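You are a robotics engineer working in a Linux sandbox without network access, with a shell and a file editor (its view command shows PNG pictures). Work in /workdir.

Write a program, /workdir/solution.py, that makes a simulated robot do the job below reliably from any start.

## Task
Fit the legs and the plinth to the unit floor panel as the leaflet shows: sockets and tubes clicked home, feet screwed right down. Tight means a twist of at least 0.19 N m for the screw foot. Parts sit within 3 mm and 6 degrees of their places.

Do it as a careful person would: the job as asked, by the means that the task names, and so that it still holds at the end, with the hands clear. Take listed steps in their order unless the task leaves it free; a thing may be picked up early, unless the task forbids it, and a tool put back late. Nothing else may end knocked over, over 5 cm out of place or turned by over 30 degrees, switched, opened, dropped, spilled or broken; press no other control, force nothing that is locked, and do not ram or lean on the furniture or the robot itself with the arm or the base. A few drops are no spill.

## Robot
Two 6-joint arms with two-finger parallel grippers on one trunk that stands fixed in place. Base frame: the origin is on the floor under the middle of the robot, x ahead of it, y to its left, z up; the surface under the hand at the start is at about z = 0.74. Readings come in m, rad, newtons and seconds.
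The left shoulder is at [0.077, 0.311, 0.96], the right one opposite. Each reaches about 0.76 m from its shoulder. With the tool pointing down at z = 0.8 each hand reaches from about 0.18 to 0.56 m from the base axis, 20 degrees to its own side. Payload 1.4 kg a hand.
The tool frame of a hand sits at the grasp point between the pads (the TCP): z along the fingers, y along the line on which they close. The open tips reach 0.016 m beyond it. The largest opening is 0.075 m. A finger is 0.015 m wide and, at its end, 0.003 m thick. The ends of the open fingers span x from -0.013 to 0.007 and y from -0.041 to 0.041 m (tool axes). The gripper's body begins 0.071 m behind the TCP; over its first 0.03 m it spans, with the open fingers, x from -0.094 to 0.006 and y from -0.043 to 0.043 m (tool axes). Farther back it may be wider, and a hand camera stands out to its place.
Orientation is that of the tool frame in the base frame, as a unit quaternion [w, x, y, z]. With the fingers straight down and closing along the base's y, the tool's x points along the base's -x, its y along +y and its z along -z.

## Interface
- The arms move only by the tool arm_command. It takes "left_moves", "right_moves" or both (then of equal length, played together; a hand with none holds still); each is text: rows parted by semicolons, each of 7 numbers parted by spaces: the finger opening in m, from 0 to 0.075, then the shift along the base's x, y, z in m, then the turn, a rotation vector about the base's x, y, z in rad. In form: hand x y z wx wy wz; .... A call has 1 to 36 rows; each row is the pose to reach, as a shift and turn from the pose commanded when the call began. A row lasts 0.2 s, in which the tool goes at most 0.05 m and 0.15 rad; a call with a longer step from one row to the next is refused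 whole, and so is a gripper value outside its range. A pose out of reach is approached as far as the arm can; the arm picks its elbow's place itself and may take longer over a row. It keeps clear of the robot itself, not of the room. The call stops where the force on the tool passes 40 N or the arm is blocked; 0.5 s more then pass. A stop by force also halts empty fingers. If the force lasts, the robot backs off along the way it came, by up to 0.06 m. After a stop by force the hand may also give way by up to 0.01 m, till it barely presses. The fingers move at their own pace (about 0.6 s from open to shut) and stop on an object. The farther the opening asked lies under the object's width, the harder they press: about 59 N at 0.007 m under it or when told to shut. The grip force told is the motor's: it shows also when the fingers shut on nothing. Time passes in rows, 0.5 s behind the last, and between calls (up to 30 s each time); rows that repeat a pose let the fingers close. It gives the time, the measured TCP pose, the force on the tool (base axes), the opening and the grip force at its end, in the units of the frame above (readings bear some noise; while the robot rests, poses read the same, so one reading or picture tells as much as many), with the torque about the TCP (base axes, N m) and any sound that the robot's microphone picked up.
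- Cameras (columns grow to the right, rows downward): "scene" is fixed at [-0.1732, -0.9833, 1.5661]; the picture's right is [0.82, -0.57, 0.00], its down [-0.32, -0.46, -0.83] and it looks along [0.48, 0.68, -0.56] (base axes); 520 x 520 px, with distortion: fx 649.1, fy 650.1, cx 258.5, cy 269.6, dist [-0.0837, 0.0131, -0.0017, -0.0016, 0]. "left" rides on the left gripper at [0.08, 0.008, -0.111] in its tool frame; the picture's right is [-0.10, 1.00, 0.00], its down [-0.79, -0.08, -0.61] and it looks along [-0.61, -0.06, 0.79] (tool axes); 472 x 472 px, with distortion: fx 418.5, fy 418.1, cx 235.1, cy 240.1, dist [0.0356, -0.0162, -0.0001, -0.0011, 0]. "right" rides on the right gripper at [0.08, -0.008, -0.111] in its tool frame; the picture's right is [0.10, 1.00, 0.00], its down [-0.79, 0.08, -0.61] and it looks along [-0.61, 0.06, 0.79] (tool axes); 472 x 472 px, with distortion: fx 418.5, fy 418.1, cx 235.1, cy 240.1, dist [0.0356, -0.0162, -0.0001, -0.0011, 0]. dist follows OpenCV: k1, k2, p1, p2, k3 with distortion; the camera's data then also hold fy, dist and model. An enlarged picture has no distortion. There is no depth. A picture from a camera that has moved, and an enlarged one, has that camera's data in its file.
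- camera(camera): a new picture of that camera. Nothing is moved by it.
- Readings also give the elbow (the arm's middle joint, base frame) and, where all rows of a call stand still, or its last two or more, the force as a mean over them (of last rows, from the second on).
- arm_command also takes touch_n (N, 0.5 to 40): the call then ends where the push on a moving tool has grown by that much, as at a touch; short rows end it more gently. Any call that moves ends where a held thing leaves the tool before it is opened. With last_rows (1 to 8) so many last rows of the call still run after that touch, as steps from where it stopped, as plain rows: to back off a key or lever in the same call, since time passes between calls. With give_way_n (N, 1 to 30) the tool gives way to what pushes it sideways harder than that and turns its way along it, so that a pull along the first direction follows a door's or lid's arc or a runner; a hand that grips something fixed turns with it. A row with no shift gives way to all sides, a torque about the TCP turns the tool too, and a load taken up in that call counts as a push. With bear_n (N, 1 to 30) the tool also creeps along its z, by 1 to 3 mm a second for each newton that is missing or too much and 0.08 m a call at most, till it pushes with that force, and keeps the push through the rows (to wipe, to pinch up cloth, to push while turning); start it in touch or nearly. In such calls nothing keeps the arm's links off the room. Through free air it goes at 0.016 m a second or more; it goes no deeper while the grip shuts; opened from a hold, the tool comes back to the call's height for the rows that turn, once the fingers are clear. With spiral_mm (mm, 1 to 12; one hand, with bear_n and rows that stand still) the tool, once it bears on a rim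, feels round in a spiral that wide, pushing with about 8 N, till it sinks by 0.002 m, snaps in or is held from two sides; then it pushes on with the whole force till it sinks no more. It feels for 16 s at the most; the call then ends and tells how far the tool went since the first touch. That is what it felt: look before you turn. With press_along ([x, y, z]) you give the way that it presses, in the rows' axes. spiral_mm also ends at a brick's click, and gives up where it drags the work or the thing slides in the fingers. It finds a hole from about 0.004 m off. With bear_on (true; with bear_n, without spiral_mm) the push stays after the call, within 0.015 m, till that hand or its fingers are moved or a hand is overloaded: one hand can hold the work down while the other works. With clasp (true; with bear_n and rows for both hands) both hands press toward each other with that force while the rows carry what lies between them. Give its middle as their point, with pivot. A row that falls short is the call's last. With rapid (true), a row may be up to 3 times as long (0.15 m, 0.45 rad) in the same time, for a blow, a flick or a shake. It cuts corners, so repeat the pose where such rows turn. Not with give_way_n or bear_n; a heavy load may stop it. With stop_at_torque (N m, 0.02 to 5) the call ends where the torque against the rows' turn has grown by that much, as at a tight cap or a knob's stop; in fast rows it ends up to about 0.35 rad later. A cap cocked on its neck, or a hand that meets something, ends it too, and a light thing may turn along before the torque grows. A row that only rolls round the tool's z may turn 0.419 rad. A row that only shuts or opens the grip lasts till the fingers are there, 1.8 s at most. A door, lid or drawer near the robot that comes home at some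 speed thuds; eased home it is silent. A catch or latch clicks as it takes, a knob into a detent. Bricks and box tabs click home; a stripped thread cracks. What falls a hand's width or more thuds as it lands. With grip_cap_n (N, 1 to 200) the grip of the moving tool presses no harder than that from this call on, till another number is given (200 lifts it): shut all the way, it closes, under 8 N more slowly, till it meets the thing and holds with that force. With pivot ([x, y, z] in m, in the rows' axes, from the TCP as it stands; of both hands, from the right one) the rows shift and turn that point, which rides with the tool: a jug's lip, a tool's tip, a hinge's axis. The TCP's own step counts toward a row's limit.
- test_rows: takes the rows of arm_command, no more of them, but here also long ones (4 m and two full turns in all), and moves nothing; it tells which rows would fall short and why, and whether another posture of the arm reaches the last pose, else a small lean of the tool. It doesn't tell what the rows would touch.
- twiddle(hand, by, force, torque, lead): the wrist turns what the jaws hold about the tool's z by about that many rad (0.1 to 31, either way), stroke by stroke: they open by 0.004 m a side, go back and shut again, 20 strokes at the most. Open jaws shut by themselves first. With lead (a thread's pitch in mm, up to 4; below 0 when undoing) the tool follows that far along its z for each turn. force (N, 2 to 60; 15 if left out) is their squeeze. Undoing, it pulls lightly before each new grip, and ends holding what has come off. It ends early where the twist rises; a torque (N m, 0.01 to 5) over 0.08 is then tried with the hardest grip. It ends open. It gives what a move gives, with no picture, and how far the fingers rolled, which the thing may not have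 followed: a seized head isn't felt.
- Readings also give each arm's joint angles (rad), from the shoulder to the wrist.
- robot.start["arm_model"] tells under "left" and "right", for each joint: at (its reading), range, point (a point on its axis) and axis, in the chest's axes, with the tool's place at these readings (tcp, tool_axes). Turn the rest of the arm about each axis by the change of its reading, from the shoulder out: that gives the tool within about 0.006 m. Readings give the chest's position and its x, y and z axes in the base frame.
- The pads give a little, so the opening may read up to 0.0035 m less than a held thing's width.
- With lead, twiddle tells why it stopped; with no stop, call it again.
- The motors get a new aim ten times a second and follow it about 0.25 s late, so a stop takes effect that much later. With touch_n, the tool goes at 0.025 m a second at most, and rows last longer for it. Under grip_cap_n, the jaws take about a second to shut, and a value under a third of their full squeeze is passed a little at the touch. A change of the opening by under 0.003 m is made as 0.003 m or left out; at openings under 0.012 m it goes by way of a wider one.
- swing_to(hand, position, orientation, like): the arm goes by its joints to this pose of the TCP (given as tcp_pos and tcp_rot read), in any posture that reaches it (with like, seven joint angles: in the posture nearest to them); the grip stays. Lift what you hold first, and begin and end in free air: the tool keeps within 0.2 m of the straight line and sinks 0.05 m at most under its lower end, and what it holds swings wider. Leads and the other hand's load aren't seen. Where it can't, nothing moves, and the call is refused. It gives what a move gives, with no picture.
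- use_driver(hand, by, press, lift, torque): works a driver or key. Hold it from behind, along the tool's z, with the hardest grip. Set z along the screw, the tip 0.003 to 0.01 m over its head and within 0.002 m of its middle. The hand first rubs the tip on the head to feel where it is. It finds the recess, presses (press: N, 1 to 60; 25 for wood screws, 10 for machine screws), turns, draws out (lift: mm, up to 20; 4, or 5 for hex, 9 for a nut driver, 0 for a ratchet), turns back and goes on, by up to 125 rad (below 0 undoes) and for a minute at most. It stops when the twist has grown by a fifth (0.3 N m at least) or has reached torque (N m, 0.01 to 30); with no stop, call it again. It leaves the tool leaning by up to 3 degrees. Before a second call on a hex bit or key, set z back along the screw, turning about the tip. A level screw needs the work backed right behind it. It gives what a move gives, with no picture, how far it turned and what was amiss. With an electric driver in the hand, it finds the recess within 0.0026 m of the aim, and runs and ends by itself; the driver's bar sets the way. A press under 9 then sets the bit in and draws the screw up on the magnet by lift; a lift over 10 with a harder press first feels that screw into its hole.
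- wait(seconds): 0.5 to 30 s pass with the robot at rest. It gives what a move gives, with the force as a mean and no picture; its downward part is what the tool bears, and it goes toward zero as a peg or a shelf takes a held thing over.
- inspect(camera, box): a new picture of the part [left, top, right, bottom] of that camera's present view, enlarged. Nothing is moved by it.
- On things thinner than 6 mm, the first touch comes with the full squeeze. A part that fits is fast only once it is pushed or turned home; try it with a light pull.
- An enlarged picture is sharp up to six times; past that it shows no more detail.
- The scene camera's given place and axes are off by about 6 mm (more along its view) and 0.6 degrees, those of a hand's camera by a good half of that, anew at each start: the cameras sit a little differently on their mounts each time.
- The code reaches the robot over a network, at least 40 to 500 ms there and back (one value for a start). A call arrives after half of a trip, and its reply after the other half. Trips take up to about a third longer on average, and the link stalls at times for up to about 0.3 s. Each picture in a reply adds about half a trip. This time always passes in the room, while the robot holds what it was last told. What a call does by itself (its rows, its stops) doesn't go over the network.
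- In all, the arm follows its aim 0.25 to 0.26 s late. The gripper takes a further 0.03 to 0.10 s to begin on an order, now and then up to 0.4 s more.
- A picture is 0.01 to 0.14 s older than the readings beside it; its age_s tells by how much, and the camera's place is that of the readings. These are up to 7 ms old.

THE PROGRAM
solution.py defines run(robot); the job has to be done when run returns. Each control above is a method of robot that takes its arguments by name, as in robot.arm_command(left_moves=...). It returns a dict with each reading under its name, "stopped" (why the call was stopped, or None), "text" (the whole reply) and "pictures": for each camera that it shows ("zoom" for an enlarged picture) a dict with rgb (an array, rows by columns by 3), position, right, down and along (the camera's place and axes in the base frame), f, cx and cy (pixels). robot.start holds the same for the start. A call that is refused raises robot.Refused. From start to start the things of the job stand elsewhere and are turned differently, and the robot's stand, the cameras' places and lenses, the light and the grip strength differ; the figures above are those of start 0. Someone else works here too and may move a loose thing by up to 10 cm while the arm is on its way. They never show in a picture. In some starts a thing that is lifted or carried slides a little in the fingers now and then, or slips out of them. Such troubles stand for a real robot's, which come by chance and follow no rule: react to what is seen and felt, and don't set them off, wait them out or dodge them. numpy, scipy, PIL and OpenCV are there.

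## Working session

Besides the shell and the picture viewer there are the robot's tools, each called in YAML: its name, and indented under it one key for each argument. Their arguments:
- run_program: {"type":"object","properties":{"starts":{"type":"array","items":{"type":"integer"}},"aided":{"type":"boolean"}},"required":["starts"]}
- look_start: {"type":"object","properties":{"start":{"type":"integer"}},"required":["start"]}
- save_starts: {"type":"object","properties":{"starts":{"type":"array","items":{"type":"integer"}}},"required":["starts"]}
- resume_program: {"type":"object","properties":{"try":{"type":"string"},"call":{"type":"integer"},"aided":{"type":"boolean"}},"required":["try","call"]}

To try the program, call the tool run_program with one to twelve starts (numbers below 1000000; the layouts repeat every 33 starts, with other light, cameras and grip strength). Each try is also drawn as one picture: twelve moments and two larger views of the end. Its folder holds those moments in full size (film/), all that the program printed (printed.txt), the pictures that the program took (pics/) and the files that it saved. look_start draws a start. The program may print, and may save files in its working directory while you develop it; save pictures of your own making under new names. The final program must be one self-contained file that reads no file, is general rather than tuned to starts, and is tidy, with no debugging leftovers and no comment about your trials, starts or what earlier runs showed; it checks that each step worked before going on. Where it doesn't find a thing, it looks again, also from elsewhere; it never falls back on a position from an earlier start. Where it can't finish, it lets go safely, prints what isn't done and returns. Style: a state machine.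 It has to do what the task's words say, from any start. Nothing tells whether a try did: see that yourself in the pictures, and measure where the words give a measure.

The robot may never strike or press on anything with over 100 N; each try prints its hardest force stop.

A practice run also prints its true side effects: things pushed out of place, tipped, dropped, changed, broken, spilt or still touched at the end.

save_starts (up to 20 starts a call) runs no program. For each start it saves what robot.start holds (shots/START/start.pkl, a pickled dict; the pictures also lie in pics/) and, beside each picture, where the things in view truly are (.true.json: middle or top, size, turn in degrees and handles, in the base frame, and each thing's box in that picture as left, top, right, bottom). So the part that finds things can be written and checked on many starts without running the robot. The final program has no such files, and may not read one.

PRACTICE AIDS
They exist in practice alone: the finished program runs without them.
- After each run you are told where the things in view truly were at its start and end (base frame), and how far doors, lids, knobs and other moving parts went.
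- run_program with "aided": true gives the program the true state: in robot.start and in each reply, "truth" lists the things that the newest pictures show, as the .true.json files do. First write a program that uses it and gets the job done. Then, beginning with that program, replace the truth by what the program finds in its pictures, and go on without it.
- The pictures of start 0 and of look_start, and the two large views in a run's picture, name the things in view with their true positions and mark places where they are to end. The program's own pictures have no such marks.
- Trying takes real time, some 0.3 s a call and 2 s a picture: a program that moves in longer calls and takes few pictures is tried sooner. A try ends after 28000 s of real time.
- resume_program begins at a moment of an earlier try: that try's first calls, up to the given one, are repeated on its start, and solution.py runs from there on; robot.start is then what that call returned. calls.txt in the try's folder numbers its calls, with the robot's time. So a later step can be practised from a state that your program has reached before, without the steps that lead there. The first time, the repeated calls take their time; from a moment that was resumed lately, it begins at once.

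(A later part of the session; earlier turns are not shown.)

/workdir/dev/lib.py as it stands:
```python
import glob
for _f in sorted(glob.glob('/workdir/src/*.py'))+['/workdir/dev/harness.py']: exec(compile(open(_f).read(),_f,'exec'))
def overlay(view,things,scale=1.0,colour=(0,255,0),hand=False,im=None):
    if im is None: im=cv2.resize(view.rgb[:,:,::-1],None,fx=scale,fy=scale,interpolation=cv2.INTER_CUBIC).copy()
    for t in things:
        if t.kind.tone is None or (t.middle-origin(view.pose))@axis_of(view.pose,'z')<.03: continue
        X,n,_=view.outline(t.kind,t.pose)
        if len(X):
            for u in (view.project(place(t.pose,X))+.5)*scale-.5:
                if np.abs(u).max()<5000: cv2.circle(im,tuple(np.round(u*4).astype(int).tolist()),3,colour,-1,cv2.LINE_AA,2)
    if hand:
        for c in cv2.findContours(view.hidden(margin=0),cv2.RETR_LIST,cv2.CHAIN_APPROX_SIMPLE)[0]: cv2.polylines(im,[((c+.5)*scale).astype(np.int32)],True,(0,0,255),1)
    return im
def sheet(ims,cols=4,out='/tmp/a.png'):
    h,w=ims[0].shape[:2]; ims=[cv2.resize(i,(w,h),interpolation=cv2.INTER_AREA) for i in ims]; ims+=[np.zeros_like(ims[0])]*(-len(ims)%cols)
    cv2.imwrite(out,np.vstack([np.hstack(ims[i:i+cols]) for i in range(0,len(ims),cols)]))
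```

```bash
cd /workdir; cat src/80_plinth*
```

```text
# ---------------------------------------------------------------- hanging the plinth

PINS = np.array([(-0.105, -0.0095, 0.0263), (0.105, -0.0095, 0.0263)])
PIN_DEPTH = 0.0137
PLINTH_WEIGHT = 3.5
PLINTH_SKIN = np.column_stack(grid(np.linspace(-0.15, 0.15, 31), (0, 0.016), (0.003, 0.03, 0.06, 0.12)))
STAND = Kind("stand", None, [Piece((-72, 72), (-22, 54), (-5, 28))])
EYE = np.array([(0, 0.037, 0.016)])
LEG = Kind("leg", "black", SOCKET.pieces[1:] + [Drum(16, 40, 116), Drum(27.2, 115.3, 128.8, foot=(0.2, 0.2), crown=(7, 1.6))])


def grips_at_end(side):
    """Grips on one end of the plinth, with their widths and drawbacks. The hand may come askew, to reach farther."""
    heights, tilts, skews = grid([0.07, 0.08, 0.09, 0.105, 0.12], np.arange(40, 90, 4) * DEG, np.arange(0, 56, 5) * DEG)
    overlap = 0.022 - 0.013 * skews
    bite = (overlap + 0.016 * np.sin(skews)) / np.cos(skews)
    poses = (shift(side * (0.15 - bite / 2), 0.008, heights) @ spin("z", np.pi / 2 + side * (np.pi / 2 - skews))
             @ shift(overlap / 2) @ pointing(0, tilts) @ shift(0.011, 0, -0.0165))
    return poses, 0.016 * np.cos(skews) + bite * np.sin(skews), 5 * skews ** 2


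def grips_on_top(places=(0,), drawback=4):
    places, turns, tilts = grid(places, [0, np.pi], np.arange(-20, 61, 5) * DEG)
    poses = shift(places, 0.008, 0.104) @ pointing(turns, tilts) @ shift(*-PAD)
    return poses, np.full(len(tilts), 0.016), drawback + tilts ** 2


def plinth_room(poses, things):
    """How far the plinth keeps from the things at each pose."""
    skin = np.vstack([PLINTH_SKIN, BRACKETS.corners[::4]])
    return room_around(place(poses, skin), 0, [thing for thing in things if thing.kind is not PLINTH])


def plinth_way(start, end, things):
    """Poses that lead from over one pose of the plinth to over another, as low as the things allow."""
    for height in (TABLE + 0.055, TABLE + 0.17):
        first, last = (moved(pose, (height - pose[2, 3]) * UP) for pose in (start, end))
        way = np.concatenate([first[None], glide(first, last, 0.015)])
        if plinth_room(way, [thing for thing in things if thing.kind is FOOT]).min() > 0.003:
            break
    return way


def plinth_rests(rig, plinth):
    """Poses in which the plinth can stand for a while: between the legs, or on the table a little nearer."""
    x, y, turns = grid((-0.03, 0.03), (-0.05, 0, 0.05), np.arange(-120, -59, 15) * DEG)
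    between_legs = rig.panel.pose @ shift(x, y) @ spin("z", turns)
    x, y, turns = grid(np.linspace(-0.06, 0.06, 5), np.arange(-0.07, -0.005, 0.008), np.array([-5, 0, 5]) * DEG)
    nearer = shift(*origin(plinth.pose)[:2], TABLE) @ spin("z", heading(plinth.pose)) @ shift(x, y) @ spin("z", turns)
    rests = np.concatenate([between_legs, nearer])
    stand = [Thing(STAND, plinth.pose)] * bool(TABLE + 0.003 < plinth.pose[2, 3] < TABLE + 0.012)
    return rests[plinth_room(moved(rests, 0.005 * UP), rig.things + stand) > 0.007]


def sight_leg(rig, view, hole, leeway=0.0):
    """The foot of the leg at that hole as the view shows it, or None. Takes the turn of its clip if that shows."""
    base, clip = rig.seat(SOCKET, hole), rig.fitted(CLIP, hole)[0]
    others = [part for part in rig.fitted() if part.seat[1] != hole]
    leg = best_fit(view, LEG, base, [0.003, 0.003, leeway, 0, 0, 0], others + [clip])
    ring = leg.pose @ inverse(base) @ clip.pose
    fits = [Fit([view], CLIP, ring @ spin("z", turn * DEG), [0.0003] * 3 + [0, 0, 0.05], (6, 4, 2, 2),
                rig.fitted(TUBE) + rig.fitted(FOOT), origin(ring)) for turn in (0, -8, 8, -16, 16, -24, 24)]
    turned = max(fits, key=lambda fit: fit.matched + 4 * (fit is fits[0]))
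    say("  leg", hole, (between(base, leg.pose)[:3] * 1e3).round(1), leg.matched, round(leg.share, 2), "clip", round(heading(inverse(base) @ turned.pose) / DEG, 1), turned.matched, [fit.matched for fit in fits])  # dev
    keep(f"leg{hole}", view, [Thing(LEG, leg.pose), Thing(CLIP, turned.pose)])  # dev
    if leg.share < 0.35:
        raise Setback("the legs are not where they were")
    if turned.matched > 25:
        clip.pose = clip.pose @ spin("z", heading(inverse(ring) @ turned.pose))
    return leg.pose


def peer_at_clip(rig, hole):
    """A close picture of the clip at that hole, by the nearer free hand."""
    around = np.column_stack(grid((-0.012, 0.012), (0.03, 0.042), (0.005, 0.02, 0.035)))
    points = place(rig.seat(CLIP, hole), np.vstack([around, [(0, 0, 0.115), (0, -0.035, -0.02)]]))
    arm = min((arm for arm in rig.arms if not arm.load), key=lambda arm: norm(points[0] - arm.base))
    return rig.peer(arm, points, (0.2, 0.3))


def pin_miss(rig, view, hole, plinth):
    """How far the pin at that hole is off its place, along the panel's axes, if the plinth stands on the panel."""
    seat = sight_leg(rig, view, hole) @ shift(*-HOLES[hole]) @ PLINTH_SEAT
    start = seat @ shift(*place(inverse(rig.seat(PLINTH, 0)), origin(plinth.pose)[None])[0] * (1, 1, 0))
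    board = best_fit(view, PLINTH, start, [0.002, 0.002, 0, 0.006, 0.006, 0.006], rig.fitted(), place(start, PINS)[hole])
    miss = (place(inverse(seat) @ board.pose, PINS) - PINS)[hole]
    say("  pin", hole, view.arm.name, (miss * 1e3).round(1), (between(seat, board.pose)[3:] / DEG).round(1), board.matched, round(board.share, 2))  # dev
    keep(f"pin{hole}", view, [Thing(PLINTH, board.pose)])  # dev
    if board.share < 0.35:
        raise Setback("the plinth is not at its seat", plinth.middle)
    plinth.pose = rig.seat(PLINTH, 0) @ shift(*miss)
    return miss


def across_sight(view, point, by):
    """The part of a shift of the point that shows in the picture."""
    ray = (point - origin(view.pose)) / norm(point - origin(view.pose))
    return by - ray * (by @ ray)


class Carry:
    """The easiest way for one of the teams of hands to bring the plinth from one pose to another, and the doing of it."""

    def __init__(self, rig, start, end, final=False, teams=None):
        self.rig, self.goal, self.final = rig, end, final
        things = [thing for thing in rig.things if thing.kind is not PLINTH]
        self.way = end[None] if teams else plinth_way(start, end @ shift(y=0.012 * final), things)
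        right, left = rig.arms
        self.cost, self.grips, self.widths = np.inf, {}, {}
        for team in teams or ({right: grips_at_end(1), left: grips_at_end(-1)}, {right: grips_on_top()}, {left: grips_on_top()}):
            total, grips, widths = 0.0, {}, {}
            for arm, (poses, spans, costs) in team.items():
                for pose in (start, end) * bool(total < self.cost):
                    costs = costs + effort(arm, pose @ poses, 0.0, things + [Thing(PLINTH, pose)], spans + 0.014, 0)
                able = np.flatnonzero(total + costs < self.cost)
                joints, room = arm.solve(self.way[:, None] @ poses[able])
                gaps = clearance(arm, joints, things, spans[able])
                costs[able[(room.min(0) < 0.02) | (gaps.min(0) < 0.002)]] = np.inf
                total, grips[arm], widths[arm] = total + costs.min(), poses[np.argmin(costs)], spans[np.argmin(costs)]
            if total < self.cost:
                self.cost, self.grips, self.widths = total, grips, widths

    @property
    def pose(self):
        """Where the hands have the plinth."""
        marks = 0.03 * np.vstack([np.eye(3), -np.eye(3)])
        own, now = (place(np.array(tools), marks).reshape(-1, 3)
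                    for tools in (list(self.grips.values()), [arm.tool for arm in self.grips]))
        pose = shift(*now.mean(0))
        pose[:3, :3] = Rotation.align_vectors(now - now.mean(0), own - own.mean(0))[0].as_matrix()
        return pose @ shift(*-own.mean(0))

    def know(self, pose):
        self.plinth.pose = pose
        self.grips = {arm: inverse(pose) @ arm.tool for arm in self.grips}

    def go(self, *poses, step=0.012, bearing=PLINTH_WEIGHT):
        """Takes the plinth straight from pose to pose, bearing so much of its weight."""
        path = np.vstack([glide(start, end, step) for start, end in zip((self.pose,) + poses, poses)])
        for arm in self.grips:
            arm.push = np.r_[bearing / len(self.grips) * UP, 0, 0, 0]
        self.rig.move({arm: arm.solve(path @ grip)[0] for arm, grip in self.grips.items()})
        self.plinth.pose = self.pose

    def grasp(self, plinth, squeeze):
        rig, self.plinth, tools = self.rig, plinth, {}
        for arm in rig.arms:
            rig.park(arm)
        for arm, grip in self.grips.items():
            arm.opening = self.widths[arm] + 0.022
            rig.travel(arm, arm.solve(way_out(plinth.pose @ grip, 0)[1])[0], alone=False)
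            view, before = rig.look(arm), plinth.pose
            relocate(rig, view, plinth, 0.3)
            tools[arm] = plinth.pose @ grip
            tools[arm][:3, 3] = origin(before @ grip) + across_sight(view, origin(tools[arm]), between(before @ grip, tools[arm])[:3])
            plinth.pose = before
        for arm, tool in tools.items():
            rig.slide(arm, way_out(tool, 0)[1], tool, step=0.008)
            rig.settle(arm, tool, 0.002)
            arm.push = np.zeros(6)
        rig.set_jaws({arm: 0.0 for arm in tools}, grip_cap_n=squeeze)
        say("  shut", [(round(arm.width, 4), round(float(self.widths[arm]), 4), (between(tools[arm], arm.tool) * 1e3).round(0)) for arm in tools])  # dev
        if any(abs(arm.width - self.widths[arm] + 0.001) > 0.006 for arm in tools):
            self.let_go()
            raise Setback("the plinth was missed", plinth.middle)
        self.know(plinth.pose)
        for arm in tools:
            arm.load, arm.held_width = Thing(PLINTH, inverse(self.grips[arm])), 0.016

    def take(self, plinth):
        self.grasp(plinth, 30 if len(self.grips) > 1 else 200)
        self.go(moved(plinth.pose, 0.025 * UP), step=0.006)
        self.go(*self.way[[0, -1]])
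        say("  carried", [(round(arm.width, 4), arm.force) for arm in self.grips], (between(self.way[-1], self.pose) * 1e3).round(1))  # dev

    def let_go(self):
        for arm in self.grips:
            arm.load = None
        self.rig.set_jaws({arm: self.widths[arm] + 0.014 for arm in self.grips}, grip_cap_n=200)
        for arm in self.grips:
            arm.push = None
            self.rig.slide(arm, way_out(arm.tool, 0)[1], step=0.008)

    def look(self, hole):
        """A picture of the pin at that hole, and the plinth's pose in it."""
        rig, start = self.rig, self.pose
        view = rig.look(rig.arms[1 - hole]) if len(self.grips) > 1 else peer_at_clip(rig, hole)
        board = best_fit(view, PLINTH, start, [0.002] * 3 + [0.012] * 3, rig.fitted(), place(start, PINS)[hole])
        say("  board", hole, (between(start, board.pose) * 1e3).round(0), board.matched, round(board.share, 2))  # dev
        keep(f"board{hole}", view, [Thing(PLINTH, board.pose)])  # dev
        if board.share < 0.25:
            raise Setback("the plinth has shifted in the fingers")
        return view, board.pose

    def set_down(self, rest):
        if len(self.grips) > 1:
            first, second = (self.look(hole)[1] for hole in (0, 1))
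            self.know(twisted(first, between(first, second) / 2, origin(first)))
        self.go(moved(rest, 0.03 * UP), moved(rest, 0.008 * UP))
        self.go(moved(rest, -0.003 * UP), step=0.004, bearing=0)
        self.plinth.pose = moved(self.pose, (rest[2, 3] - self.pose[2, 3]) * UP)
        self.let_go()

    def sight(self):
        """Looks at both pins and legs. Returns the mouths of the eyes."""
        rig, pins, seen, misses = self.rig, place(self.pose, PINS), [], []
        for hole in (0, 1):
            view, board = self.look(hole)
            base = rig.seat(SOCKET, hole)
            leg = across_sight(view, origin(base) + 0.08 * UP, origin(sight_leg(rig, view, hole, 0.002)) - origin(base))
            pin = pins[hole] + across_sight(view, pins[hole], place(board, PINS)[hole] - pins[hole])
            seen.append(board)
            misses.append(place(rig.fitted(CLIP, hole)[0].pose, EYE)[0] + leg - pin)
        self.know(twisted(seen[0], between(*seen) / 2, origin(seen[0])))
        return misses + place(self.pose, PINS)

    def over(self, points, offsets):
        """The upright pose that has the pins at the points, each off by so much along the panel's axes."""
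        first, second = points + np.array(offsets) @ self.goal[:3, :3].T
        along = (second - first) / norm(second - first)
        return (shift(*(first + second) / 2) @ spin("z", np.arctan2(along[1], along[0])) @ spin("y", -np.arcsin(along[2]))
                @ shift(*-PINS.mean(0)))

    def hang(self):
        """Dabs each pin on its eye until it sinks in, then stands the plinth on the panel."""
        self.go(moved(self.goal @ shift(y=0.012), (PIN_DEPTH + HOVER + 0.003) * UP))
        eyes = self.sight()
        sunk, searches = np.zeros(2, bool), [Search(0.0018, 0.002) for _ in PINS]
        offsets, apart = np.zeros((2, 3)), (np.diff(eyes, axis=0) @ self.goal[:3, 0])[0] - norm(PINS[1] - PINS[0])
        for _ in range(16):
            lead = int(sunk[0])
            offsets[lead, :2] = searches[lead].aim()
            offsets[1 - lead, 0] = offsets[lead, 0] + apart * (2 * lead - 1)
            offsets[:, 2] = np.where(sunk, -0.008, 0.007)
            self.go(self.over(eyes, offsets), step=0.006)
            offsets[:, 2] = -0.011
            self.go(self.over(eyes, offsets), step=0.004, bearing=PLINTH_WEIGHT / 2)
            misses = (place(self.pose, PINS) - eyes) @ self.goal[:3, :3]
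            sunk = misses[:, 2] < -0.0055
            say("  peck", lead, (searches[lead].wish * 1e3).round(1), (misses * 1e3).round(1).tolist(), sunk, [arm.force for arm in self.grips])  # dev
            offsets[:, :2] = misses[:, :2]
            if sunk.all():
                offsets[:, 2] = -PIN_DEPTH - 0.003
                self.go(self.over(eyes, offsets), step=0.004, bearing=0)
                self.plinth.pose = self.goal
                return self.let_go()
            if not sunk[lead]:
                searches[lead].missed(misses[lead, :2])
            offsets[:, 2] = np.where(sunk, -0.008, 0.007)
            self.go(self.over(eyes, offsets), step=0.005)
        self.go(self.over(eyes, [(0, 0, HOVER)] * 2), step=0.005)
        raise Setback("the plinth's pins did not go in")


def look_at_plinth(rig, plinth):
    """Takes the plinth's pose from a wide view."""
    points = place(plinth.pose, np.column_stack(grid(np.linspace(-0.16, 0.16, 7), (-0.02,), (0.01, 0.06, 0.13))))
    arm = min(rig.arms, key=lambda arm: norm(plinth.middle - 0.1 * axis_of(plinth.pose, "y") - arm.base))
    relocate(rig, rig.peer(arm, points, (0.3, 0.42)), plinth, 0.4)


def plan_carry(rig, plinth):
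    """The first Carry toward the plinth's seat: straight there, or to a rest for a new grip."""
    seat = rig.seat(PLINTH, 0)
    direct = Carry(rig, plinth.pose, seat, True)
    ways = [(direct.cost, direct)]
    for rest in plinth_rests(rig, plinth) if direct.cost > 14 else ():
        first = Carry(rig, plinth.pose, rest)
        if first.cost < np.inf:
            ways.append((first.cost + Carry(rig, rest, seat, True).cost, first))
    cost, carry = min(ways, key=lambda way: way[0])
    if cost == np.inf:
        raise Setback("the plinth cannot be brought to its seat")
    return carry


def set_straight(rig, plinth):
    """Slides the hung plinth lengthwise with one hand, while the other watches a pin."""
    families = (grips_on_top((-0.05, 0, 0.05), 0), grips_at_end(1), grips_at_end(-1))
    carry = Carry(rig, plinth.pose, plinth.pose, teams=[{arm: grips} for arm in rig.arms for grips in families])
    if carry.cost == np.inf:
        raise Setback("the plinth cannot be reached")
    (holder, grip), = carry.grips.items()
    say("  STRAIGHT", holder.name, origin(grip).round(2), round(lean_of(grip @ spin("x", np.pi)) / DEG), round(np.degrees(np.arcsin(abs(grip[0, 1])))))  # dev
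    carry.grasp(plinth, 12)
    try:
        hole = int(np.argmax(norm(place(plinth.pose, PINS) - (origin(holder.tool) + holder.base) / 2)))
        view = peer_at_clip(rig, hole)
        for _ in range(8):
            aside = pin_miss(rig, view, hole, plinth)[0]
            if abs(aside) < 0.0008:
                break
            carry.go(carry.pose @ shift(-0.8 * aside), step=0.001, bearing=0)
            view = rig.look(view.arm)
    finally:
        carry.let_go()
```

```bash
cd /workdir; cat src/90_job*; cat dev/harness.py dev/build.sh dev/tr.sh dev/see.py dev/ed.py
```

```text
# ---------------------------------------------------------------- the job

STEPS = [(kind, hole) for kind, count in ((SOCKET, 4), (TUBE, 4), (CLIP, 2), (FOOT, 4), (PLINTH, 1)) for hole in range(count)]


MOST_SETBACKS = 7


class Job:
    """A state machine: each state is a method that returns the name of the next."""

    def __init__(self, robot):
        self.rig = Rig(robot)
        self.state, self.step = "calibrate", STEPS[0]
        self.move = self.carry = self.doubtful = None
        self.views, self.setbacks = [], dict.fromkeys(STEPS, 0)

    def advance(self):
        try:
            self.state = getattr(self, self.state)()
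        except (Setback, self.rig.robot.Refused) as setback:
            print(f"{self.state}: {setback}")
            say("SETBACK", self.state, setback)  # dev
            if getattr(setback, "where", None) is not None:
                self.doubtful = setback.where
            self.setbacks[self.step] += 1
            self.state = "recover" if self.setbacks[self.step] < MOST_SETBACKS else "report" if self.state == "finish" else "finish"

    def undone(self):
        return [step for step in STEPS if not any(part.home for part in self.rig.fitted(*step))]

    def calibrate(self):
        rig, unseen = self.rig, [Thing(UNSEEN, shift()), Thing(UNSEEN_WALL, shift())]
        rig.things, self.views = rig.things[:1] + unseen, []
        for arm in rig.arms:
            arm.opening = 0.012
            views = rig.sweep(arm)
            rig.balance(arm.name, views)
            self.views += views
        table = Map(0.005, TABLE + 0.018)
        panel = moved(table.match(table.wood(self.views), PANEL.pieces[0].half[:2], np.arange(0, 180, 4) * DEG)[1], table.height * UP)
        points = origin(panel) + np.column_stack(grid((-0.03, 0.02), (-0.05, 0, 0.05), [0]))
        for arm in rig.arms[::-1]:
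            self.views += rig.tour(arm, varied(viewpoints(arm, points, (0.26, 0.42), rig.things, 3000, margin=0.012), 12))
        panel, errors = calibrate(rig.arms, self.views, panel)
        say("calibrated", origin(panel).round(3), round(heading(panel) / DEG), len(errors), np.percentile(errors, [50, 90]).round(1))  # dev
        rig.panel = Thing(PANEL, panel)
        rig.things = rig.obstacles(*unseen) + [rig.panel, Thing(ROOM, shift(*origin(rig.panel.pose)[:2], TABLE))]
        self.table = (origin(rig.panel.pose)[:2] + (0.07, 0), (0.27, 0.64))
        return "survey"

    def survey(self):
        rig, unseen = self.rig, Thing(UNSEEN, shift())
        area = self.table if self.doubtful is None else (self.doubtful[:2], (0.17, 0.17))
        spots = Map(0.04, TABLE + 0.018, area[0], np.array(area[1]) - 0.02).points.reshape(-1, 3)
        rig.things.append(unseen)
        try:
            views = self.views + rig.cover(spots, self.views, 4, rig.arms)
        finally:
            rig.things.remove(unseen)
        rig.things = [thing for thing in rig.things if thing.seat or thing.kind.tone in (None, "wood")
                      or np.any(np.abs(thing.middle[:2] - area[0]) > np.array(area[1]) - 0.04)]
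        if not any(thing.kind is HOLDER for thing in rig.things):
            rig.things += find_boards(views, area, rig.panel.pose)
        wanted = {kind: sum(step[0] is kind for step in STEPS) - sum(thing.kind is kind for thing in rig.things) for kind, _ in STEPS}
        found = find_things(views, area, rig.things, wanted)
        for tube in (thing for thing in found if thing.kind is TUBE):
            tell_ends(tube, views, [thing for thing in found if thing is not tube])
        say("survey", len(views), sum(wanted.values()) - len(found), "missing", [(thing.kind.name, round(lean_of(thing.pose) / DEG)) for thing in found])  # dev
        if KEEP and sum(wanted.values()) > len(found): dump((views, area, rig.things, wanted, found), f"survey_{SPY.n:04d}.pkl")  # dev
        rig.things += found
        self.views, self.doubtful = [], None
        return "choose"

    def choose(self):
        rig = self.rig
        if not self.undone():
            return "finish"
        self.step = kind, hole = self.undone()[0]
        if rig.fitted(kind, hole):
            return "screw"
        if not rig.loose(kind):
            raise Setback(f"no {kind.name} is in sight")
        if kind is PLINTH:
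            return "take_plinth"
        self.move = plan_move(rig.arms, rig.loose(kind), rig.seat(kind, hole), rig.panel.pose, rig.things)
        say("MOVE", kind.name, hole, self.move.arm.name, self.move.part.middle.round(2), round(lean_of(self.move.part.pose) / DEG), "tilt", round(lean_of(self.move.part.pose @ self.move.grip @ spin("x", np.pi)) / DEG), "final" if self.move.final else ("rest", origin(self.move.goal).round(2), round(lean_of(self.move.goal) / DEG)), round(self.move.cost, 1))  # dev
        return "take"

    def take(self):
        if not take(self.rig, self.move):
            return "choose"
        return "insert" if self.move.final else "set_down"

    def set_down(self):
        set_down(self.rig, self.move.arm, self.move.goal)
        return "choose"

    def insert(self):
        insert(self.rig, self.move.arm, self.step[1])
        return "choose"

    def screw(self):
        arm = screw_down(self.rig, self.rig.fitted(*self.step)[0])
        self.rig.find_panel([arm])
        verdict(self.rig, arm, self.rig.fitted(*self.step)[0])  # dev
        return "choose"

    def take_plinth(self):
        plinth = self.rig.loose(PLINTH)[0]
        for hole in (0, 1):
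            sight_leg(self.rig, peer_at_clip(self.rig, hole), hole)
        look_at_plinth(self.rig, plinth)
        self.carry = plan_carry(self.rig, plinth)
        say("CARRY", [f"{a.name} h{g[2,3]:.3f} t{lean_of(g@spin('x',np.pi))/DEG:.0f} m{np.degrees(np.arcsin(abs(g[0,1]))):.0f}" for a, g in self.carry.grips.items()], self.carry.final, round(self.carry.cost, 1))  # dev
        self.carry.take(plinth)
        if self.carry.final:
            return "hang_plinth"
        self.carry.set_down(self.carry.goal)
        return "choose"

    def hang_plinth(self):
        self.carry.hang()
        return "check_plinth"

    def check_plinth(self):
        rig, plinth = self.rig, self.carry.plinth
        for turn in range(5):
            misses = np.array([pin_miss(rig, peer_at_clip(rig, hole), hole, plinth) for hole in (0, 1)])
            eyes = np.array([place(inverse(rig.seat(*clip.seat)) @ clip.pose, EYE)[0] - EYE[0] for clip in rig.fitted(CLIP)])
            verdict(rig, rig.arms[0], Thing(PLINTH, rig.seat(*self.step)))  # dev
            if norm(misses - eyes).max() > 0.005 or np.abs(misses[:, 1:]).max() > 0.004:
                raise Setback("the plinth's pins are not in the eyes", plinth.middle)
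            if abs(misses[:, 0].mean()) < 0.0013 + 0.0002 * turn:
                plinth.seat, plinth.home = self.step, True
                return "choose"
            set_straight(rig, plinth)
        raise Setback("the plinth stays off its seat", plinth.middle)

    def recover(self):
        rig = self.rig
        if not rig.panel:
            return "calibrate"
        holders = [arm for arm in rig.arms if arm.load]
        again = self.setbacks[self.step] % 3 > 0
        if holders and holders[0].load.kind is PLINTH:
            if again and self.carry.final and len(holders) == len(self.carry.grips):
                return "hang_plinth"
            self.empty_hands()
            return "recover"
        for arm in rig.arms:
            rig.back_off(arm)
        rig.find_panel([arm for arm in rig.arms if not arm.load])
        if holders and again and self.move.final:
            return "insert"
        self.empty_hands()
        return "choose" if holders else "survey"

    def empty_hands(self):
        for arm in self.rig.arms:
            if arm.load and arm.load.kind is PLINTH:
                self.carry.set_down(self.rig.seat(PLINTH, 0) @ shift(0.02, 0.003) if self.carry.final else self.carry.goal)
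            elif arm.load:
                put_aside(self.rig, arm)

    def finish(self):
        self.empty_hands()
        for arm in self.rig.arms:
            self.rig.back_off(arm)
        for arm in self.rig.arms:
            self.rig.park(arm)
        return "report"

    def report(self):
        names = [f"{kind.name} {hole + 1}" for kind, hole in self.undone()]
        print("not done: " + ", ".join(names) if names else "legs and plinth are fitted")
        say("END", names[:1], sum(self.setbacks.values()), "setbacks")  # dev
        return "done"


def run(robot):
    job = Job(robot)
    while job.state != "done":
        job.advance()

# ================================================================ DEV HARNESS
import pickle, time, os, sys, traceback
np.set_printoptions(precision=4, suppress=True, linewidth=170)
class Spy:
    def __init__(s, robot):
        s.r = robot; s.start = robot.start; s.Refused = robot.Refused; s.log = []; s.truth = robot.start.get('truth'); s.clock = robot.start.get('clock', 0); s.n0 = 0; s.pics = 0
    def __getattr__(s, name):
        if name.startswith('__'): raise AttributeError(name)
        def call(**kw):
            r = getattr(s.r, name)(**kw)
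            d = {k: v for k, v in r.items() if k != 'pictures'}
            s.log.append((name, kw, d)); s.clock = r.get('clock', s.clock); s.reply = r
            if r.get('truth'): s.truth = r['truth']
            if r.get('stopped') or 'out of reach' in r['text'] or 'heard' in r['text']:
                say('  !', name, r.get('stopped'), '|', ' '.join(l for l in r['text'].split('\n') if not l.startswith(('left_', 'right_', 'chest', 'clock', 'left joints', 'right joints')))[:300])
            return r
        return call
    @property
    def n(s): return s.n0 + len(s.log)
SPY = None
def say(*a):
    if SPY is None: return print(*a)
    line = f'[{SPY.n} {SPY.clock:.0f}s] ' + ' '.join(f'{x:.4f}' if isinstance(x, (float, np.floating)) else str(x) for x in a)
    with open('trace.txt', 'a') as f: f.write(line + '\n')
class Pk(pickle.Pickler):
    def persistent_id(s, o):
        if isinstance(o, Spy): return ('spy',)
        if isinstance(o, np.ndarray) and o.dtype == np.uint8 and o.size > 1e5:
            import hashlib; h = hashlib.md5(o.tobytes()).hexdigest(); f = f'/workdir/cache/{h}.png'
            if not os.path.exists(f): cv2.imwrite(f, o)
            return ('im', f)
        if isinstance(o, type) and o.__name__ in globals() and globals()[o.__name__] is o: return ('g', o.__name__)
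        if isinstance(o, Kind):
            for k, v in globals().items():
                if v is o: return ('g', k)
class Un(pickle.Unpickler):
    def persistent_load(s, p): return SPY if p[0] == 'spy' else cv2.imread(p[1], -1) if p[0] == 'im' else globals().get(p[1], Drum)
def dump(o, name):
    with open(name, 'wb') as f: Pk(f).dump(o)
def undump(name):
    with open(name, 'rb') as f: return Un(f).load()
def dev_run(robot, body):
    global SPY
    SPY = Spy(robot); t = time.process_time()
    try: body(SPY)
    except Exception: say(traceback.format_exc()); print(traceback.format_exc()[-600:])
    finally:
        pickle.dump(SPY.log, open('log.pkl', 'wb')); say('cpu', time.process_time() - t)
def true_things(truth, name): return [t for t in truth if name in t['name']]
HOLDER_ = HOLDER
def things_from_truth(truth, panel):
    tp = true_things(truth, 'panel')[0]
    M = panel @ inverse(shift(*tp['centre'][:2], 0.758) @ spin('z', tp['yaw'] * DEG)); out = []
    for t in truth:
        kind = {'leg socket': SOCKET, 'leg tube': TUBE, 'screw foot': FOOT, 'plinth clip': CLIP, 'short navy plinth': PLINTH, 'leg parts holder': HOLDER_}.get(t['name'])
        if kind is None: continue
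        T = M @ shift(*t['centre']) @ spin('z', t['yaw'] * DEG) @ spin('y', t['tilt'] * DEG) @ shift(*-kind.middle)
        out.append(Thing(kind, T))
    return out

KEEP = False
def keep(name, view, things):
    if SPY is not None and KEEP: dump((view, things), f'v_{SPY.n:04d}_{name}.pkl')
def verdict(rig, arm, part):
    if not SPY.truth: return
    rig.look(arm); tp = true_things(SPY.truth, 'panel')
    if tp: SPY.tp = tp[0]
    tp = getattr(SPY, 'tp', None)
    if tp is None: return
    P = shift(*tp['centre'][:2], 0.758) @ spin('z', tp['yaw'] * DEG); want = place(inverse(rig.panel.pose), part.middle[None])[0]
    c = [(norm(place(inverse(P), np.array([t['centre']]))[0] - want), t) for t in SPY.truth if part.kind.name in t['name']]
    if c:
        t = min(c, key=lambda a: a[0])[1]; say('  TRUE', t['name'], ((place(inverse(P), np.array([t['centre']]))[0] - want) * 1e3).round(1), 'yaw', round(t['yaw'] - tp['yaw']), 'tilt', t['tilt'], 'panel', tp['centre'][:2], tp['yaw'])
def job_body(robot):
    if CK:
        mine = os.path.basename(os.getcwd()).split('_')[1]
        job, robot.n0 = undump('/workdir/runs/' + [c for c in CK.split() if mine + '/' in c][0])
        job.setbacks = dict.fromkeys(STEPS, 0); job.__dict__.setdefault('carry', None); job.rig.__dict__.setdefault('clicks', 0)
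        for t in job.rig.things: t.__dict__.setdefault('vote', 1.0)
    else: job = Job(robot)
    job_loop(job, robot)
def job_loop(job, robot):
    while job.state != 'done':
        if job.state in ('choose', 'survey', 'recover', 'hang_plinth', 'check_plinth'): dump((job, robot.n), f'ck_{robot.n:04d}_{job.state}.pkl')
        if eval(STOP): break
        job.advance()
def run(robot): dev_run(robot, job_body)
#!/bin/bash
# usage: build.sh final | build.sh [experiment.py ...]   (env CK=checkpoint, STOP=python expr)
cd /workdir
if [ "$1" = final ]; then python3 - <<'P'
import glob
t='\n\n'.join(open(f).read() for f in sorted(glob.glob('src/*.py')))
open('solution.py','w').write(''.join(l for l in t.splitlines(True) if not l.rstrip().endswith('# dev')))
P
else (for f in src/*.py; do cat $f; echo; done; cat dev/harness.py; echo "CK='$CK'; STOP='''${STOP:-False}'''; KEEP=${KEEP:-True}"; for f in "$@"; do cat dev/$f; done) > solution.py; fi
python3 -m py_compile solution.py
#!/bin/bash
# tr.sh [run folder prefix] [grep pattern]: print traces
cd /workdir/runs; p=${1:-$(ls | tail -1 | cut -c1-3)}
for d in ${p}*; do echo "== $d"; grep -E "${2:-.}" $d/trace.txt | cut -c1-${W:-170}; done
# see.py cols size files... : crops of kept views around the first thing
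exec(open('/workdir/dev/lib.py').read())
cols=int(sys.argv[1]); size=float(sys.argv[2]); ims=[]
for f in sys.argv[3:]:
    v,things=undump(f); im=overlay(v,things,2,hand=True)
    if size:
        p=things[0].middle; c=v.project(p[None])[0]; h=size/2*v.focal/norm(p-origin(v.pose)); im=cv2.warpAffine(im,np.float32([[100/h,0,200-200*c[0]/h],[0,100/h,200-200*c[1]/h]]),(400,400))
    else: im=cv2.resize(im,(472,472),interpolation=cv2.INTER_AREA)
    cv2.putText(im,f.split('runs/')[-1][:-4],(2,14),0,.45,(0,0,255)); ims.append(im)
sheet(ims,cols)
def sub(f,a,b):
    f='/workdir/src/'+f if '/' not in f else f
    s=open(f).read(); assert s.count(a)==1,(f,s.count(a),a); open(f,'w').write(s.replace(a,b))
def cut(f,a,b,new):
    f='/workdir/src/'+f if '/' not in f else f
    s=open(f).read(); i=s.index(a); j=s.index(b,i) if b else len(s); open(f,'w').write(s[:i]+new+s[j:])
```

```bash
cd /workdir; cat dev/lib.py; W=150 dev/tr.sh 031 'SETBACK|END|cpu' | cut -c1-110
```

```text
import glob
for _f in sorted(glob.glob('/workdir/src/*.py'))+['/workdir/dev/harness.py']: exec(compile(open(_f).read(),_f,'exec'))
def overlay(view,things,scale=1.0,colour=(0,255,0),hand=False,im=None):
    if im is None: im=cv2.resize(view.rgb[:,:,::-1],None,fx=scale,fy=scale,interpolation=cv2.INTER_CUBIC).copy()
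    for t in things:
        if t.kind.tone is None or (t.middle-origin(view.pose))@axis_of(view.pose,'z')<.03: continue
        X,n,_=view.outline(t.kind,t.pose)
        if len(X):
            for u in (view.project(place(t.pose,X))+.5)*scale-.5:
                if np.abs(u).max()<5000: cv2.circle(im,tuple(np.round(u*4).astype(int).tolist()),3,colour,-1,cv2.LINE_AA,2)
    if hand:
        for c in cv2.findContours(view.hidden(margin=0),cv2.RETR_LIST,cv2.CHAIN_APPROX_SIMPLE)[0]: cv2.polylines(im,[((c+.5)*scale).astype(np.int32)],True,(0,0,255),1)
    return im
def sheet(ims,cols=4,out='/tmp/a.png'):
    h,w=ims[0].shape[:2]; ims=[cv2.resize(i,(w,h),interpolation=cv2.INTER_AREA) for i in ims]; ims+=[np.zeros_like(ims[0])]*(-len(ims)%cols)
    cv2.imwrite(out,np.vstack([np.hstack(ims[i:i+cols]) for i in range(0,len(ims),cols)]))
== 031_start1
[164 246s] SETBACK insert the socket did not go in
[360 556s] SETBACK take the tube is not where it was
[450 719s] SETBACK choose no tube can be brought to its seat
[602 994s] SETBACK insert the clip did not go in
[637 1066s] SETBACK set_down the clip sits badly in the fingers
[660 1108s] SETBACK take the clip was missed
[716 1224s] SETBACK take the clip was missed
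[776 1324s] SETBACK insert the foot sits badly in the fingers
[781 1331s] SETBACK insert the foot sits badly in the fingers
[785 1340s] SETBACK insert the foot sits badly in the fingers
[785 1340s] cpu 129.1815
== 031_start11
[416 898s] SETBACK take the clip is not where it was
[447 973s] SETBACK choose no clip is in sight
[497 1089s] SETBACK choose no clip is in sight
[547 1202s] SETBACK choose no clip is in sight
[830 1918s] SETBACK insert the foot did not go home
[841 1949s] SETBACK insert the panel is not where it was
[958 2257s] SETBACK take the foot is not where it was
[1167 2762s] SETBACK check_plinth the plinth's pins are not in the eyes
[1212 2854s] SETBACK choose no plinth is in sight
[1260 2960s] SETBACK choose no plinth is in sight
[1260 2960s] cpu 145.9504
== 031_start12
[126 194s] SETBACK insert the panel is not where it was
[134 216s] SETBACK insert the panel is not where it was
[142 238s] SETBACK insert the panel is not where it was
[165 282s] SETBACK insert the panel is not where it was
[173 301s] SETBACK insert the panel is not where it was
[181 320s] SETBACK insert the panel is not where it was
[202 361s] SETBACK insert the panel is not where it was
[209 375s] END ['socket 1'] 7 setbacks
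[209 375s] cpu 28.6785
== 031_start15
[401 768s] SETBACK take the clip was missed
[877 1926s] SETBACK take_plinth the plinth was missed
[910 1992s] SETBACK choose no plinth is in sight
[958 2091s] SETBACK choose no plinth is in sight
[1008 2193s] SETBACK choose no plinth is in sight
[1056 2280s] SETBACK choose no plinth is in sight
[1106 2384s] SETBACK choose no plinth is in sight
[1154 2480s] SETBACK choose no plinth is in sight
[1155 2485s] END ['plinth 1'] 8 setbacks
[1155 2485s] cpu 88.9037
== 031_start19
[167 258s] SETBACK insert the socket did not go in
[495 799s] SETBACK insert the clip did not go in
[606 997s] SETBACK screw the foot is not in its tube
[672 1108s] SETBACK insert the panel is not where it was
[717 1183s] SETBACK insert the foot did not go in
[748 1240s] SETBACK insert the foot did not go home
[755 1256s] SETBACK insert the foot sits badly in the fingers
[759 1262s] SETBACK insert the foot sits badly in the fingers
[817 1354s] SETBACK insert the foot did not go in
[824 1368s] END ['foot 1'] 9 setbacks
[824 1368s] cpu 58.5322
== 031_start29
[332 581s] SETBACK take a part slipped out of the right hand
[361 636s] SETBACK choose no tube can be brought to its seat
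[409 748s] SETBACK choose no tube can be brought to its seat
[457 856s] SETBACK choose no tube can be brought to its seat
[505 972s] SETBACK choose no tube can be brought to its seat
[556 1094s] SETBACK choose no tube can be brought to its seat
[811 1612s] SETBACK insert the foot did not go in
[1094 2249s] SETBACK take the foot was missed
[1136 2317s] SETBACK choose no foot can be brought to its seat
[1184 2424s] SETBACK choose no foot can be brought to its seat
[1184 2424s] cpu 288.5886
== 031_start31
[164 330s] SETBACK insert the socket did not go in
[270 546s] SETBACK insert the socket did not go in
[475 981s] SETBACK take the tube is not where it was
[628 1322s] SETBACK insert the clip did not go in
[816 1747s] SETBACK insert the foot sits badly in the fingers
[1045 2350s] SETBACK take a part slipped out of the right hand
[1206 2735s] SETBACK take_plinth the plinth cannot be brought to its seat
[1260 2857s] SETBACK take_plinth the plinth cannot be brought to its seat
[1314 2982s] SETBACK take_plinth the plinth cannot be brought to its seat
[1368 3104s] SETBACK take_plinth the plinth cannot be brought to its seat
[1368 3104s] cpu 126.3652
== 031_start4
[219 349s] SETBACK insert the socket did not go home
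[273 449s] SETBACK insert the socket did not go in
[550 940s] SETBACK insert the clip did not go in
[598 1032s] SETBACK take the foot is not where it was
[680 1181s] SETBACK insert the foot did not go in
[1004 1903s] SETBACK take the foot was missed
[1054 1998s] SETBACK take the foot was missed
[1101 2086s] SETBACK take the foot was missed
[1146 2182s] SETBACK take the foot was missed
[1188 2261s] SETBACK choose no foot can be brought to its seat
[1188 2261s] cpu 119.8147
== 031_start6
[602 1035s] SETBACK insert the foot did not go home
[842 1560s] END [] 1 setbacks
[842 1560s] cpu 66.2816
== 031_start7
[148 254s] SETBACK insert the panel is not where it was
[217 381s] SETBACK insert the socket did not go in
[277 494s] SETBACK insert the socket did not go in
[302 540s] SETBACK insert the panel is not where it was
[344 614s] SETBACK insert the panel is not where it was
[352 638s] SETBACK insert the panel is not where it was
[360 658s] SETBACK insert the panel is not where it was
[383 703s] SETBACK insert the panel is not where it was
[391 725s] SETBACK insert the panel is not where it was
[399 747s] SETBACK insert the panel is not where it was
[399 747s] cpu 32.7955
```

```bash
cd /workdir; W=140 dev/tr.sh 031_start12 | head -40; W=140 dev/tr.sh 031_start7 'panel|approach|MOVE|SETB' | head -50; ls runs/031_start12/v_*panel* runs/031_start7/v_*panel*
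```

```text
== 031_start12
[75 104s] calibrated [ 0.469 -0.056  0.758] -7 28 [2.  3.1]
[116 166s]   ends [ 0.39 -0.25  0.76] 8.2000
[116 166s]   ends [ 0.39 -0.34  0.79] 5.5000
[116 166s]   ends [0.39 0.22 0.76] -3.6000
[116 166s]   ends [0.38 0.14 0.75] -6.0000
[116 166s] survey 56 0 missing [('plinth', 1), ('socket', 1), ('socket', 0), ('socket', 0), ('socket', 0), ('foot', 0), ('foot', 0), ('tube'
[116 166s] MOVE socket 0 right [ 0.38 -0.44  0.76] 0 tilt 0 final 0.1000
[119 182s]   relocate socket [ 1.  1. -1. -5. -0.  0.] 88 0.9700
[121 186s]   shut 0.0408 [-2.3 -2.8  0.1 -5.1 10.1 -1.1] [ 1.1 -0.4  3.3]
[124 189s]   in hand [ 0.2 -0.5  0.4  0.8  5.3 -2.2] 83 0.9800
[124 189s]   approach tilt 1 [0.    0.    0.032]
[126 194s]   in hand [-0.1 -0.2  0.2 -0.6  2.5 -0.1] 83 0.9800
[126 194s]   panel [-0.2 -0.3 -0.   0.   0.  -3.5] 8 0.4000 [3.  0.9 1. ]
[126 194s] SETBACK insert the panel is not where it was
[131 207s]   find_panel 2 [ 0.   2.6  0.   0.   0.  -5.9] 0.9700
[131 207s]   approach tilt 1 [0.    0.    0.032]
[134 216s]   in hand [-0.  -0.   0.   1.   2.   1.6] 83 0.9800
[134 216s]   panel [-0.3 -2.7 -0.2 -0.   0.   0.1] 10 0.5000 [3.  0.9 1. ]
[134 216s] SETBACK insert the panel is not where it was
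[139 228s]   find_panel 2 [-1.4 -2.9  0.   0.   0.   0.1] 1.0000
[139 228s]   approach tilt 1 [0.    0.    0.032]
[142 238s]   in hand [-0.  -0.   0.   1.2  2.5  1. ] 83 0.9800
[142 238s]   panel [ 0.1  0.7  0.1  0.  -0.   0.5] 11 0.5500 [3.  0.9 1. ]
[142 238s] SETBACK insert the panel is not where it was
[147 251s]   find_panel 2 [ 1.2 -1.   0.   0.   0.   7.4] 0.8900
[150 259s]   in hand [ 0.1 -0.  -0.2  0.9  3.8 -0.5] 83 0.9800
[152 262s]   down [-1.  -0.4 -0.7  1.1  0.7  0.3] [0.6 0.  5.7]
[154 266s] MOVE socket 0 right [ 0.33 -0.44  0.76] 0 tilt 0 final 0.1000
[156 268s]   relocate socket [ 0.  1. -1. -8.  2.  0.] 91 0.9600
[160 274s]   shut 0.0408 [ 1.2 -0.6  0.7 -4.5 -6.3 -0.1] [ 4.1 -1.6  0.8]
[163 277s]   in hand [-0.7  0.1 -0.2  5.2  8.8  0.4] 81 0.9900
[163 277s]   approach tilt 0 [0.    0.    0.032]
[165 282s]   in hand [-0.1 -0.1  0.2 -1.   3.7  0.7] 77 0.9400
[165 282s]   panel [ 0.   1.2  0.1  0.   0.  -2.3] 8 0.4000 [3.  0.9 1. ]
[165 282s] SETBACK insert the panel is not where it was
[170 293s]   find_panel 2 [ 1.2  0.9 -0.   0.   0.  12. ] 0.9900
[170 293s]   approach tilt 0 [0.    0.    0.032]
[173 301s]   in hand [ 0.   0.  -0.   2.5  1.5  0.7] 81 0.9900
[173 301s]   panel [-0.1  0.4  0.1  0.   0.  -3.1] 7 0.3500 [3. 1. 1.]
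== 031_start7
[116 190s] MOVE socket 0 left [0.37 0.2  0.77] 0 tilt 5 final 0.2000
[124 214s]   approach tilt 5 [0.    0.    0.032]
[126 216s]   panel [-3.4  1.5 -0.3  0.2  0.  -3.6] 31 1.0000 [1.  0.1 1. ]
[137 233s]   TRUE leg socket [-0. -1.  0.] yaw -1 tilt 0 panel [0.445, 0.0] -90.0000
[137 233s] MOVE socket 1 right [ 0.42 -0.31  0.77] 0 tilt 5 final 0.2000
[146 250s]   approach tilt 6 [0.    0.    0.032]
[148 254s]   panel [ 7.7 -7.9 -0.8 -0.5  0.   3.3] 14 0.4200 [2.1 4.  2. ]
[148 254s] SETBACK insert the panel is not where it was
[153 265s]   find_panel 2 [ 5.2 -0.7  0.3 -0.2 -0.   5.6] 0.8700
[153 265s]   approach tilt 7 [0.    0.    0.032]
[156 273s]   panel [ 2.5 -3.4  0.2 -1.2 -0.1 -4.5] 30 0.9400 [2.4 0.3 2.4]
[217 381s] SETBACK insert the socket did not go in
[223 393s]   find_panel 2 [-1.1  2.3 -0.2  1.2  0.1 23.2] 0.8800
[223 393s]   approach tilt 7 [0.    0.    0.032]
[226 402s]   panel [  2.   -2.4  -0.1  -0.8  -0.1 -23.1] 28 0.9000 [2.4 0.3 2.4]
[277 494s] SETBACK insert the socket did not go in
[283 506s]   find_panel 2 [-4.8  4.2  0.1  0.8  0.1  7.8] 0.8600
[290 523s] MOVE socket 1 right [ 0.42 -0.22  0.77] 0 tilt 5 final 0.2000
[300 538s]   approach tilt 5 [0.    0.    0.032]
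[302 540s]   panel [ 2.3 -0.   0.2  0.  -0.  -0.6] 7 0.3500 [1. 3. 1.]
[302 540s] SETBACK insert the panel is not where it was
[307 552s]   find_panel 2 [-2.5  2.8  0.  -0.   0.  -5.7] 0.7100
[307 552s]   approach tilt 6 [0.    0.    0.032]
[310 560s]   panel [ 4.8 -6.6  0.5 -1.1 -0.1 -2.6] 29 0.9400 [2.5 0.3 2.4]
[334 599s]   TRUE leg socket [ 0. -2.  0.] yaw 6 tilt 0 panel [0.445, -0.001] -90.0000
[334 599s] MOVE socket 2 right [ 0.42 -0.09  0.78] 0 tilt 10 final 0.4000
[342 611s]   approach tilt 11 [0.    0.    0.032]
[344 614s]   panel [ 0.1  2.7  0.3  0.  -0.   0.5] 13 0.6500 [3. 1. 1.]
[344 614s] SETBACK insert the panel is not where it was
[349 628s]   find_panel 2 [ 0.9  2.6 -0.5  1.1  0.1  6. ] 0.9100
[349 628s]   approach tilt 11 [0.    0.    0.032]
[352 638s]   panel [ 0.   0.8  0.1  0.   0.  -0.1] 3 0.1500 [3. 1. 1.]
[352 638s] SETBACK insert the panel is not where it was
[357 650s]   find_panel 2 [-2.7  0.3  0.   0.   0.   1.3] 0.8700
[357 650s]   approach tilt 11 [0.    0.    0.032]
[360 658s]   panel [ 0.   0.8  0.1  0.   0.  -0.2] 3 0.1500 [3.  0.9 1. ]
[360 658s] SETBACK insert the panel is not where it was
[365 671s]   find_panel 2 [ -0.7   0.2   0.   -0.   -0.  -11.4] 0.9100
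[372 686s] MOVE socket 2 right [ 0.33 -0.41  0.76] 0 tilt 10 final 0.4000
[381 698s]   approach tilt 11 [0.    0.    0.032]
[383 703s]   panel [ 2.6 -1.1  0.4  0.  -0.1  0.5] 7 0.3500 [1.9 0.8 0.9]
[383 703s] SETBACK insert the panel is not where it was
[388 717s]   find_panel 2 [ 0.4 -0.1 -0.   0.  -0.   1. ] 0.8800
[388 717s]   approach tilt 11 [0.    0.    0.032]
[391 725s]   panel [ 0.  -0.3 -0.  -0.  -0.   0.1] 3 0.1500 [3. 1. 1.]
[391 725s] SETBACK insert the panel is not where it was
[396 738s]   find_panel 2 [-0.6 -1.2  0.   0.  -0.   3.9] 0.9400
[396 738s]   approach tilt 19 [0.    0.    0.032]
[399 747s]   panel [-0.6  1.1  0.1  0.   0.  -0.2] 6 0.3000 [0.5 1.1 0.9]
runs/031_start12/v_0126_panel.pkl
runs/031_start12/v_0134_panel.pkl
runs/031_start12/v_0142_panel.pkl
runs/031_start12/v_0165_panel.pkl
runs/031_start12/v_0173_panel.pkl
runs/031_start12/v_0181_panel.pkl
runs/031_start12/v_0202_panel.pkl
runs/031_start7/v_0126_panel.pkl
runs/031_start7/v_0148_panel.pkl
runs/031_start7/v_0156_panel.pkl
runs/031_start7/v_0226_panel.pkl
runs/031_start7/v_0302_panel.pkl
runs/031_start7/v_0310_panel.pkl
runs/031_start7/v_0344_panel.pkl
runs/031_start7/v_0352_panel.pkl
runs/031_start7/v_0360_panel.pkl
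runs/031_start7/v_0383_panel.pkl
runs/031_start7/v_0391_panel.pkl
runs/031_start7/v_0399_panel.pkl
```

```bash
cd /workdir; R=runs/031_start; python3 dev/see.py 3 0 ${R}12/v_0126_panel.pkl ${R}12/v_0165_panel.pkl ${R}7/v_0126_panel.pkl ${R}7/v_0148_panel.pkl ${R}7/v_0226_panel.pkl ${R}7/v_0344_panel.pkl
```

```text
(no output)
```

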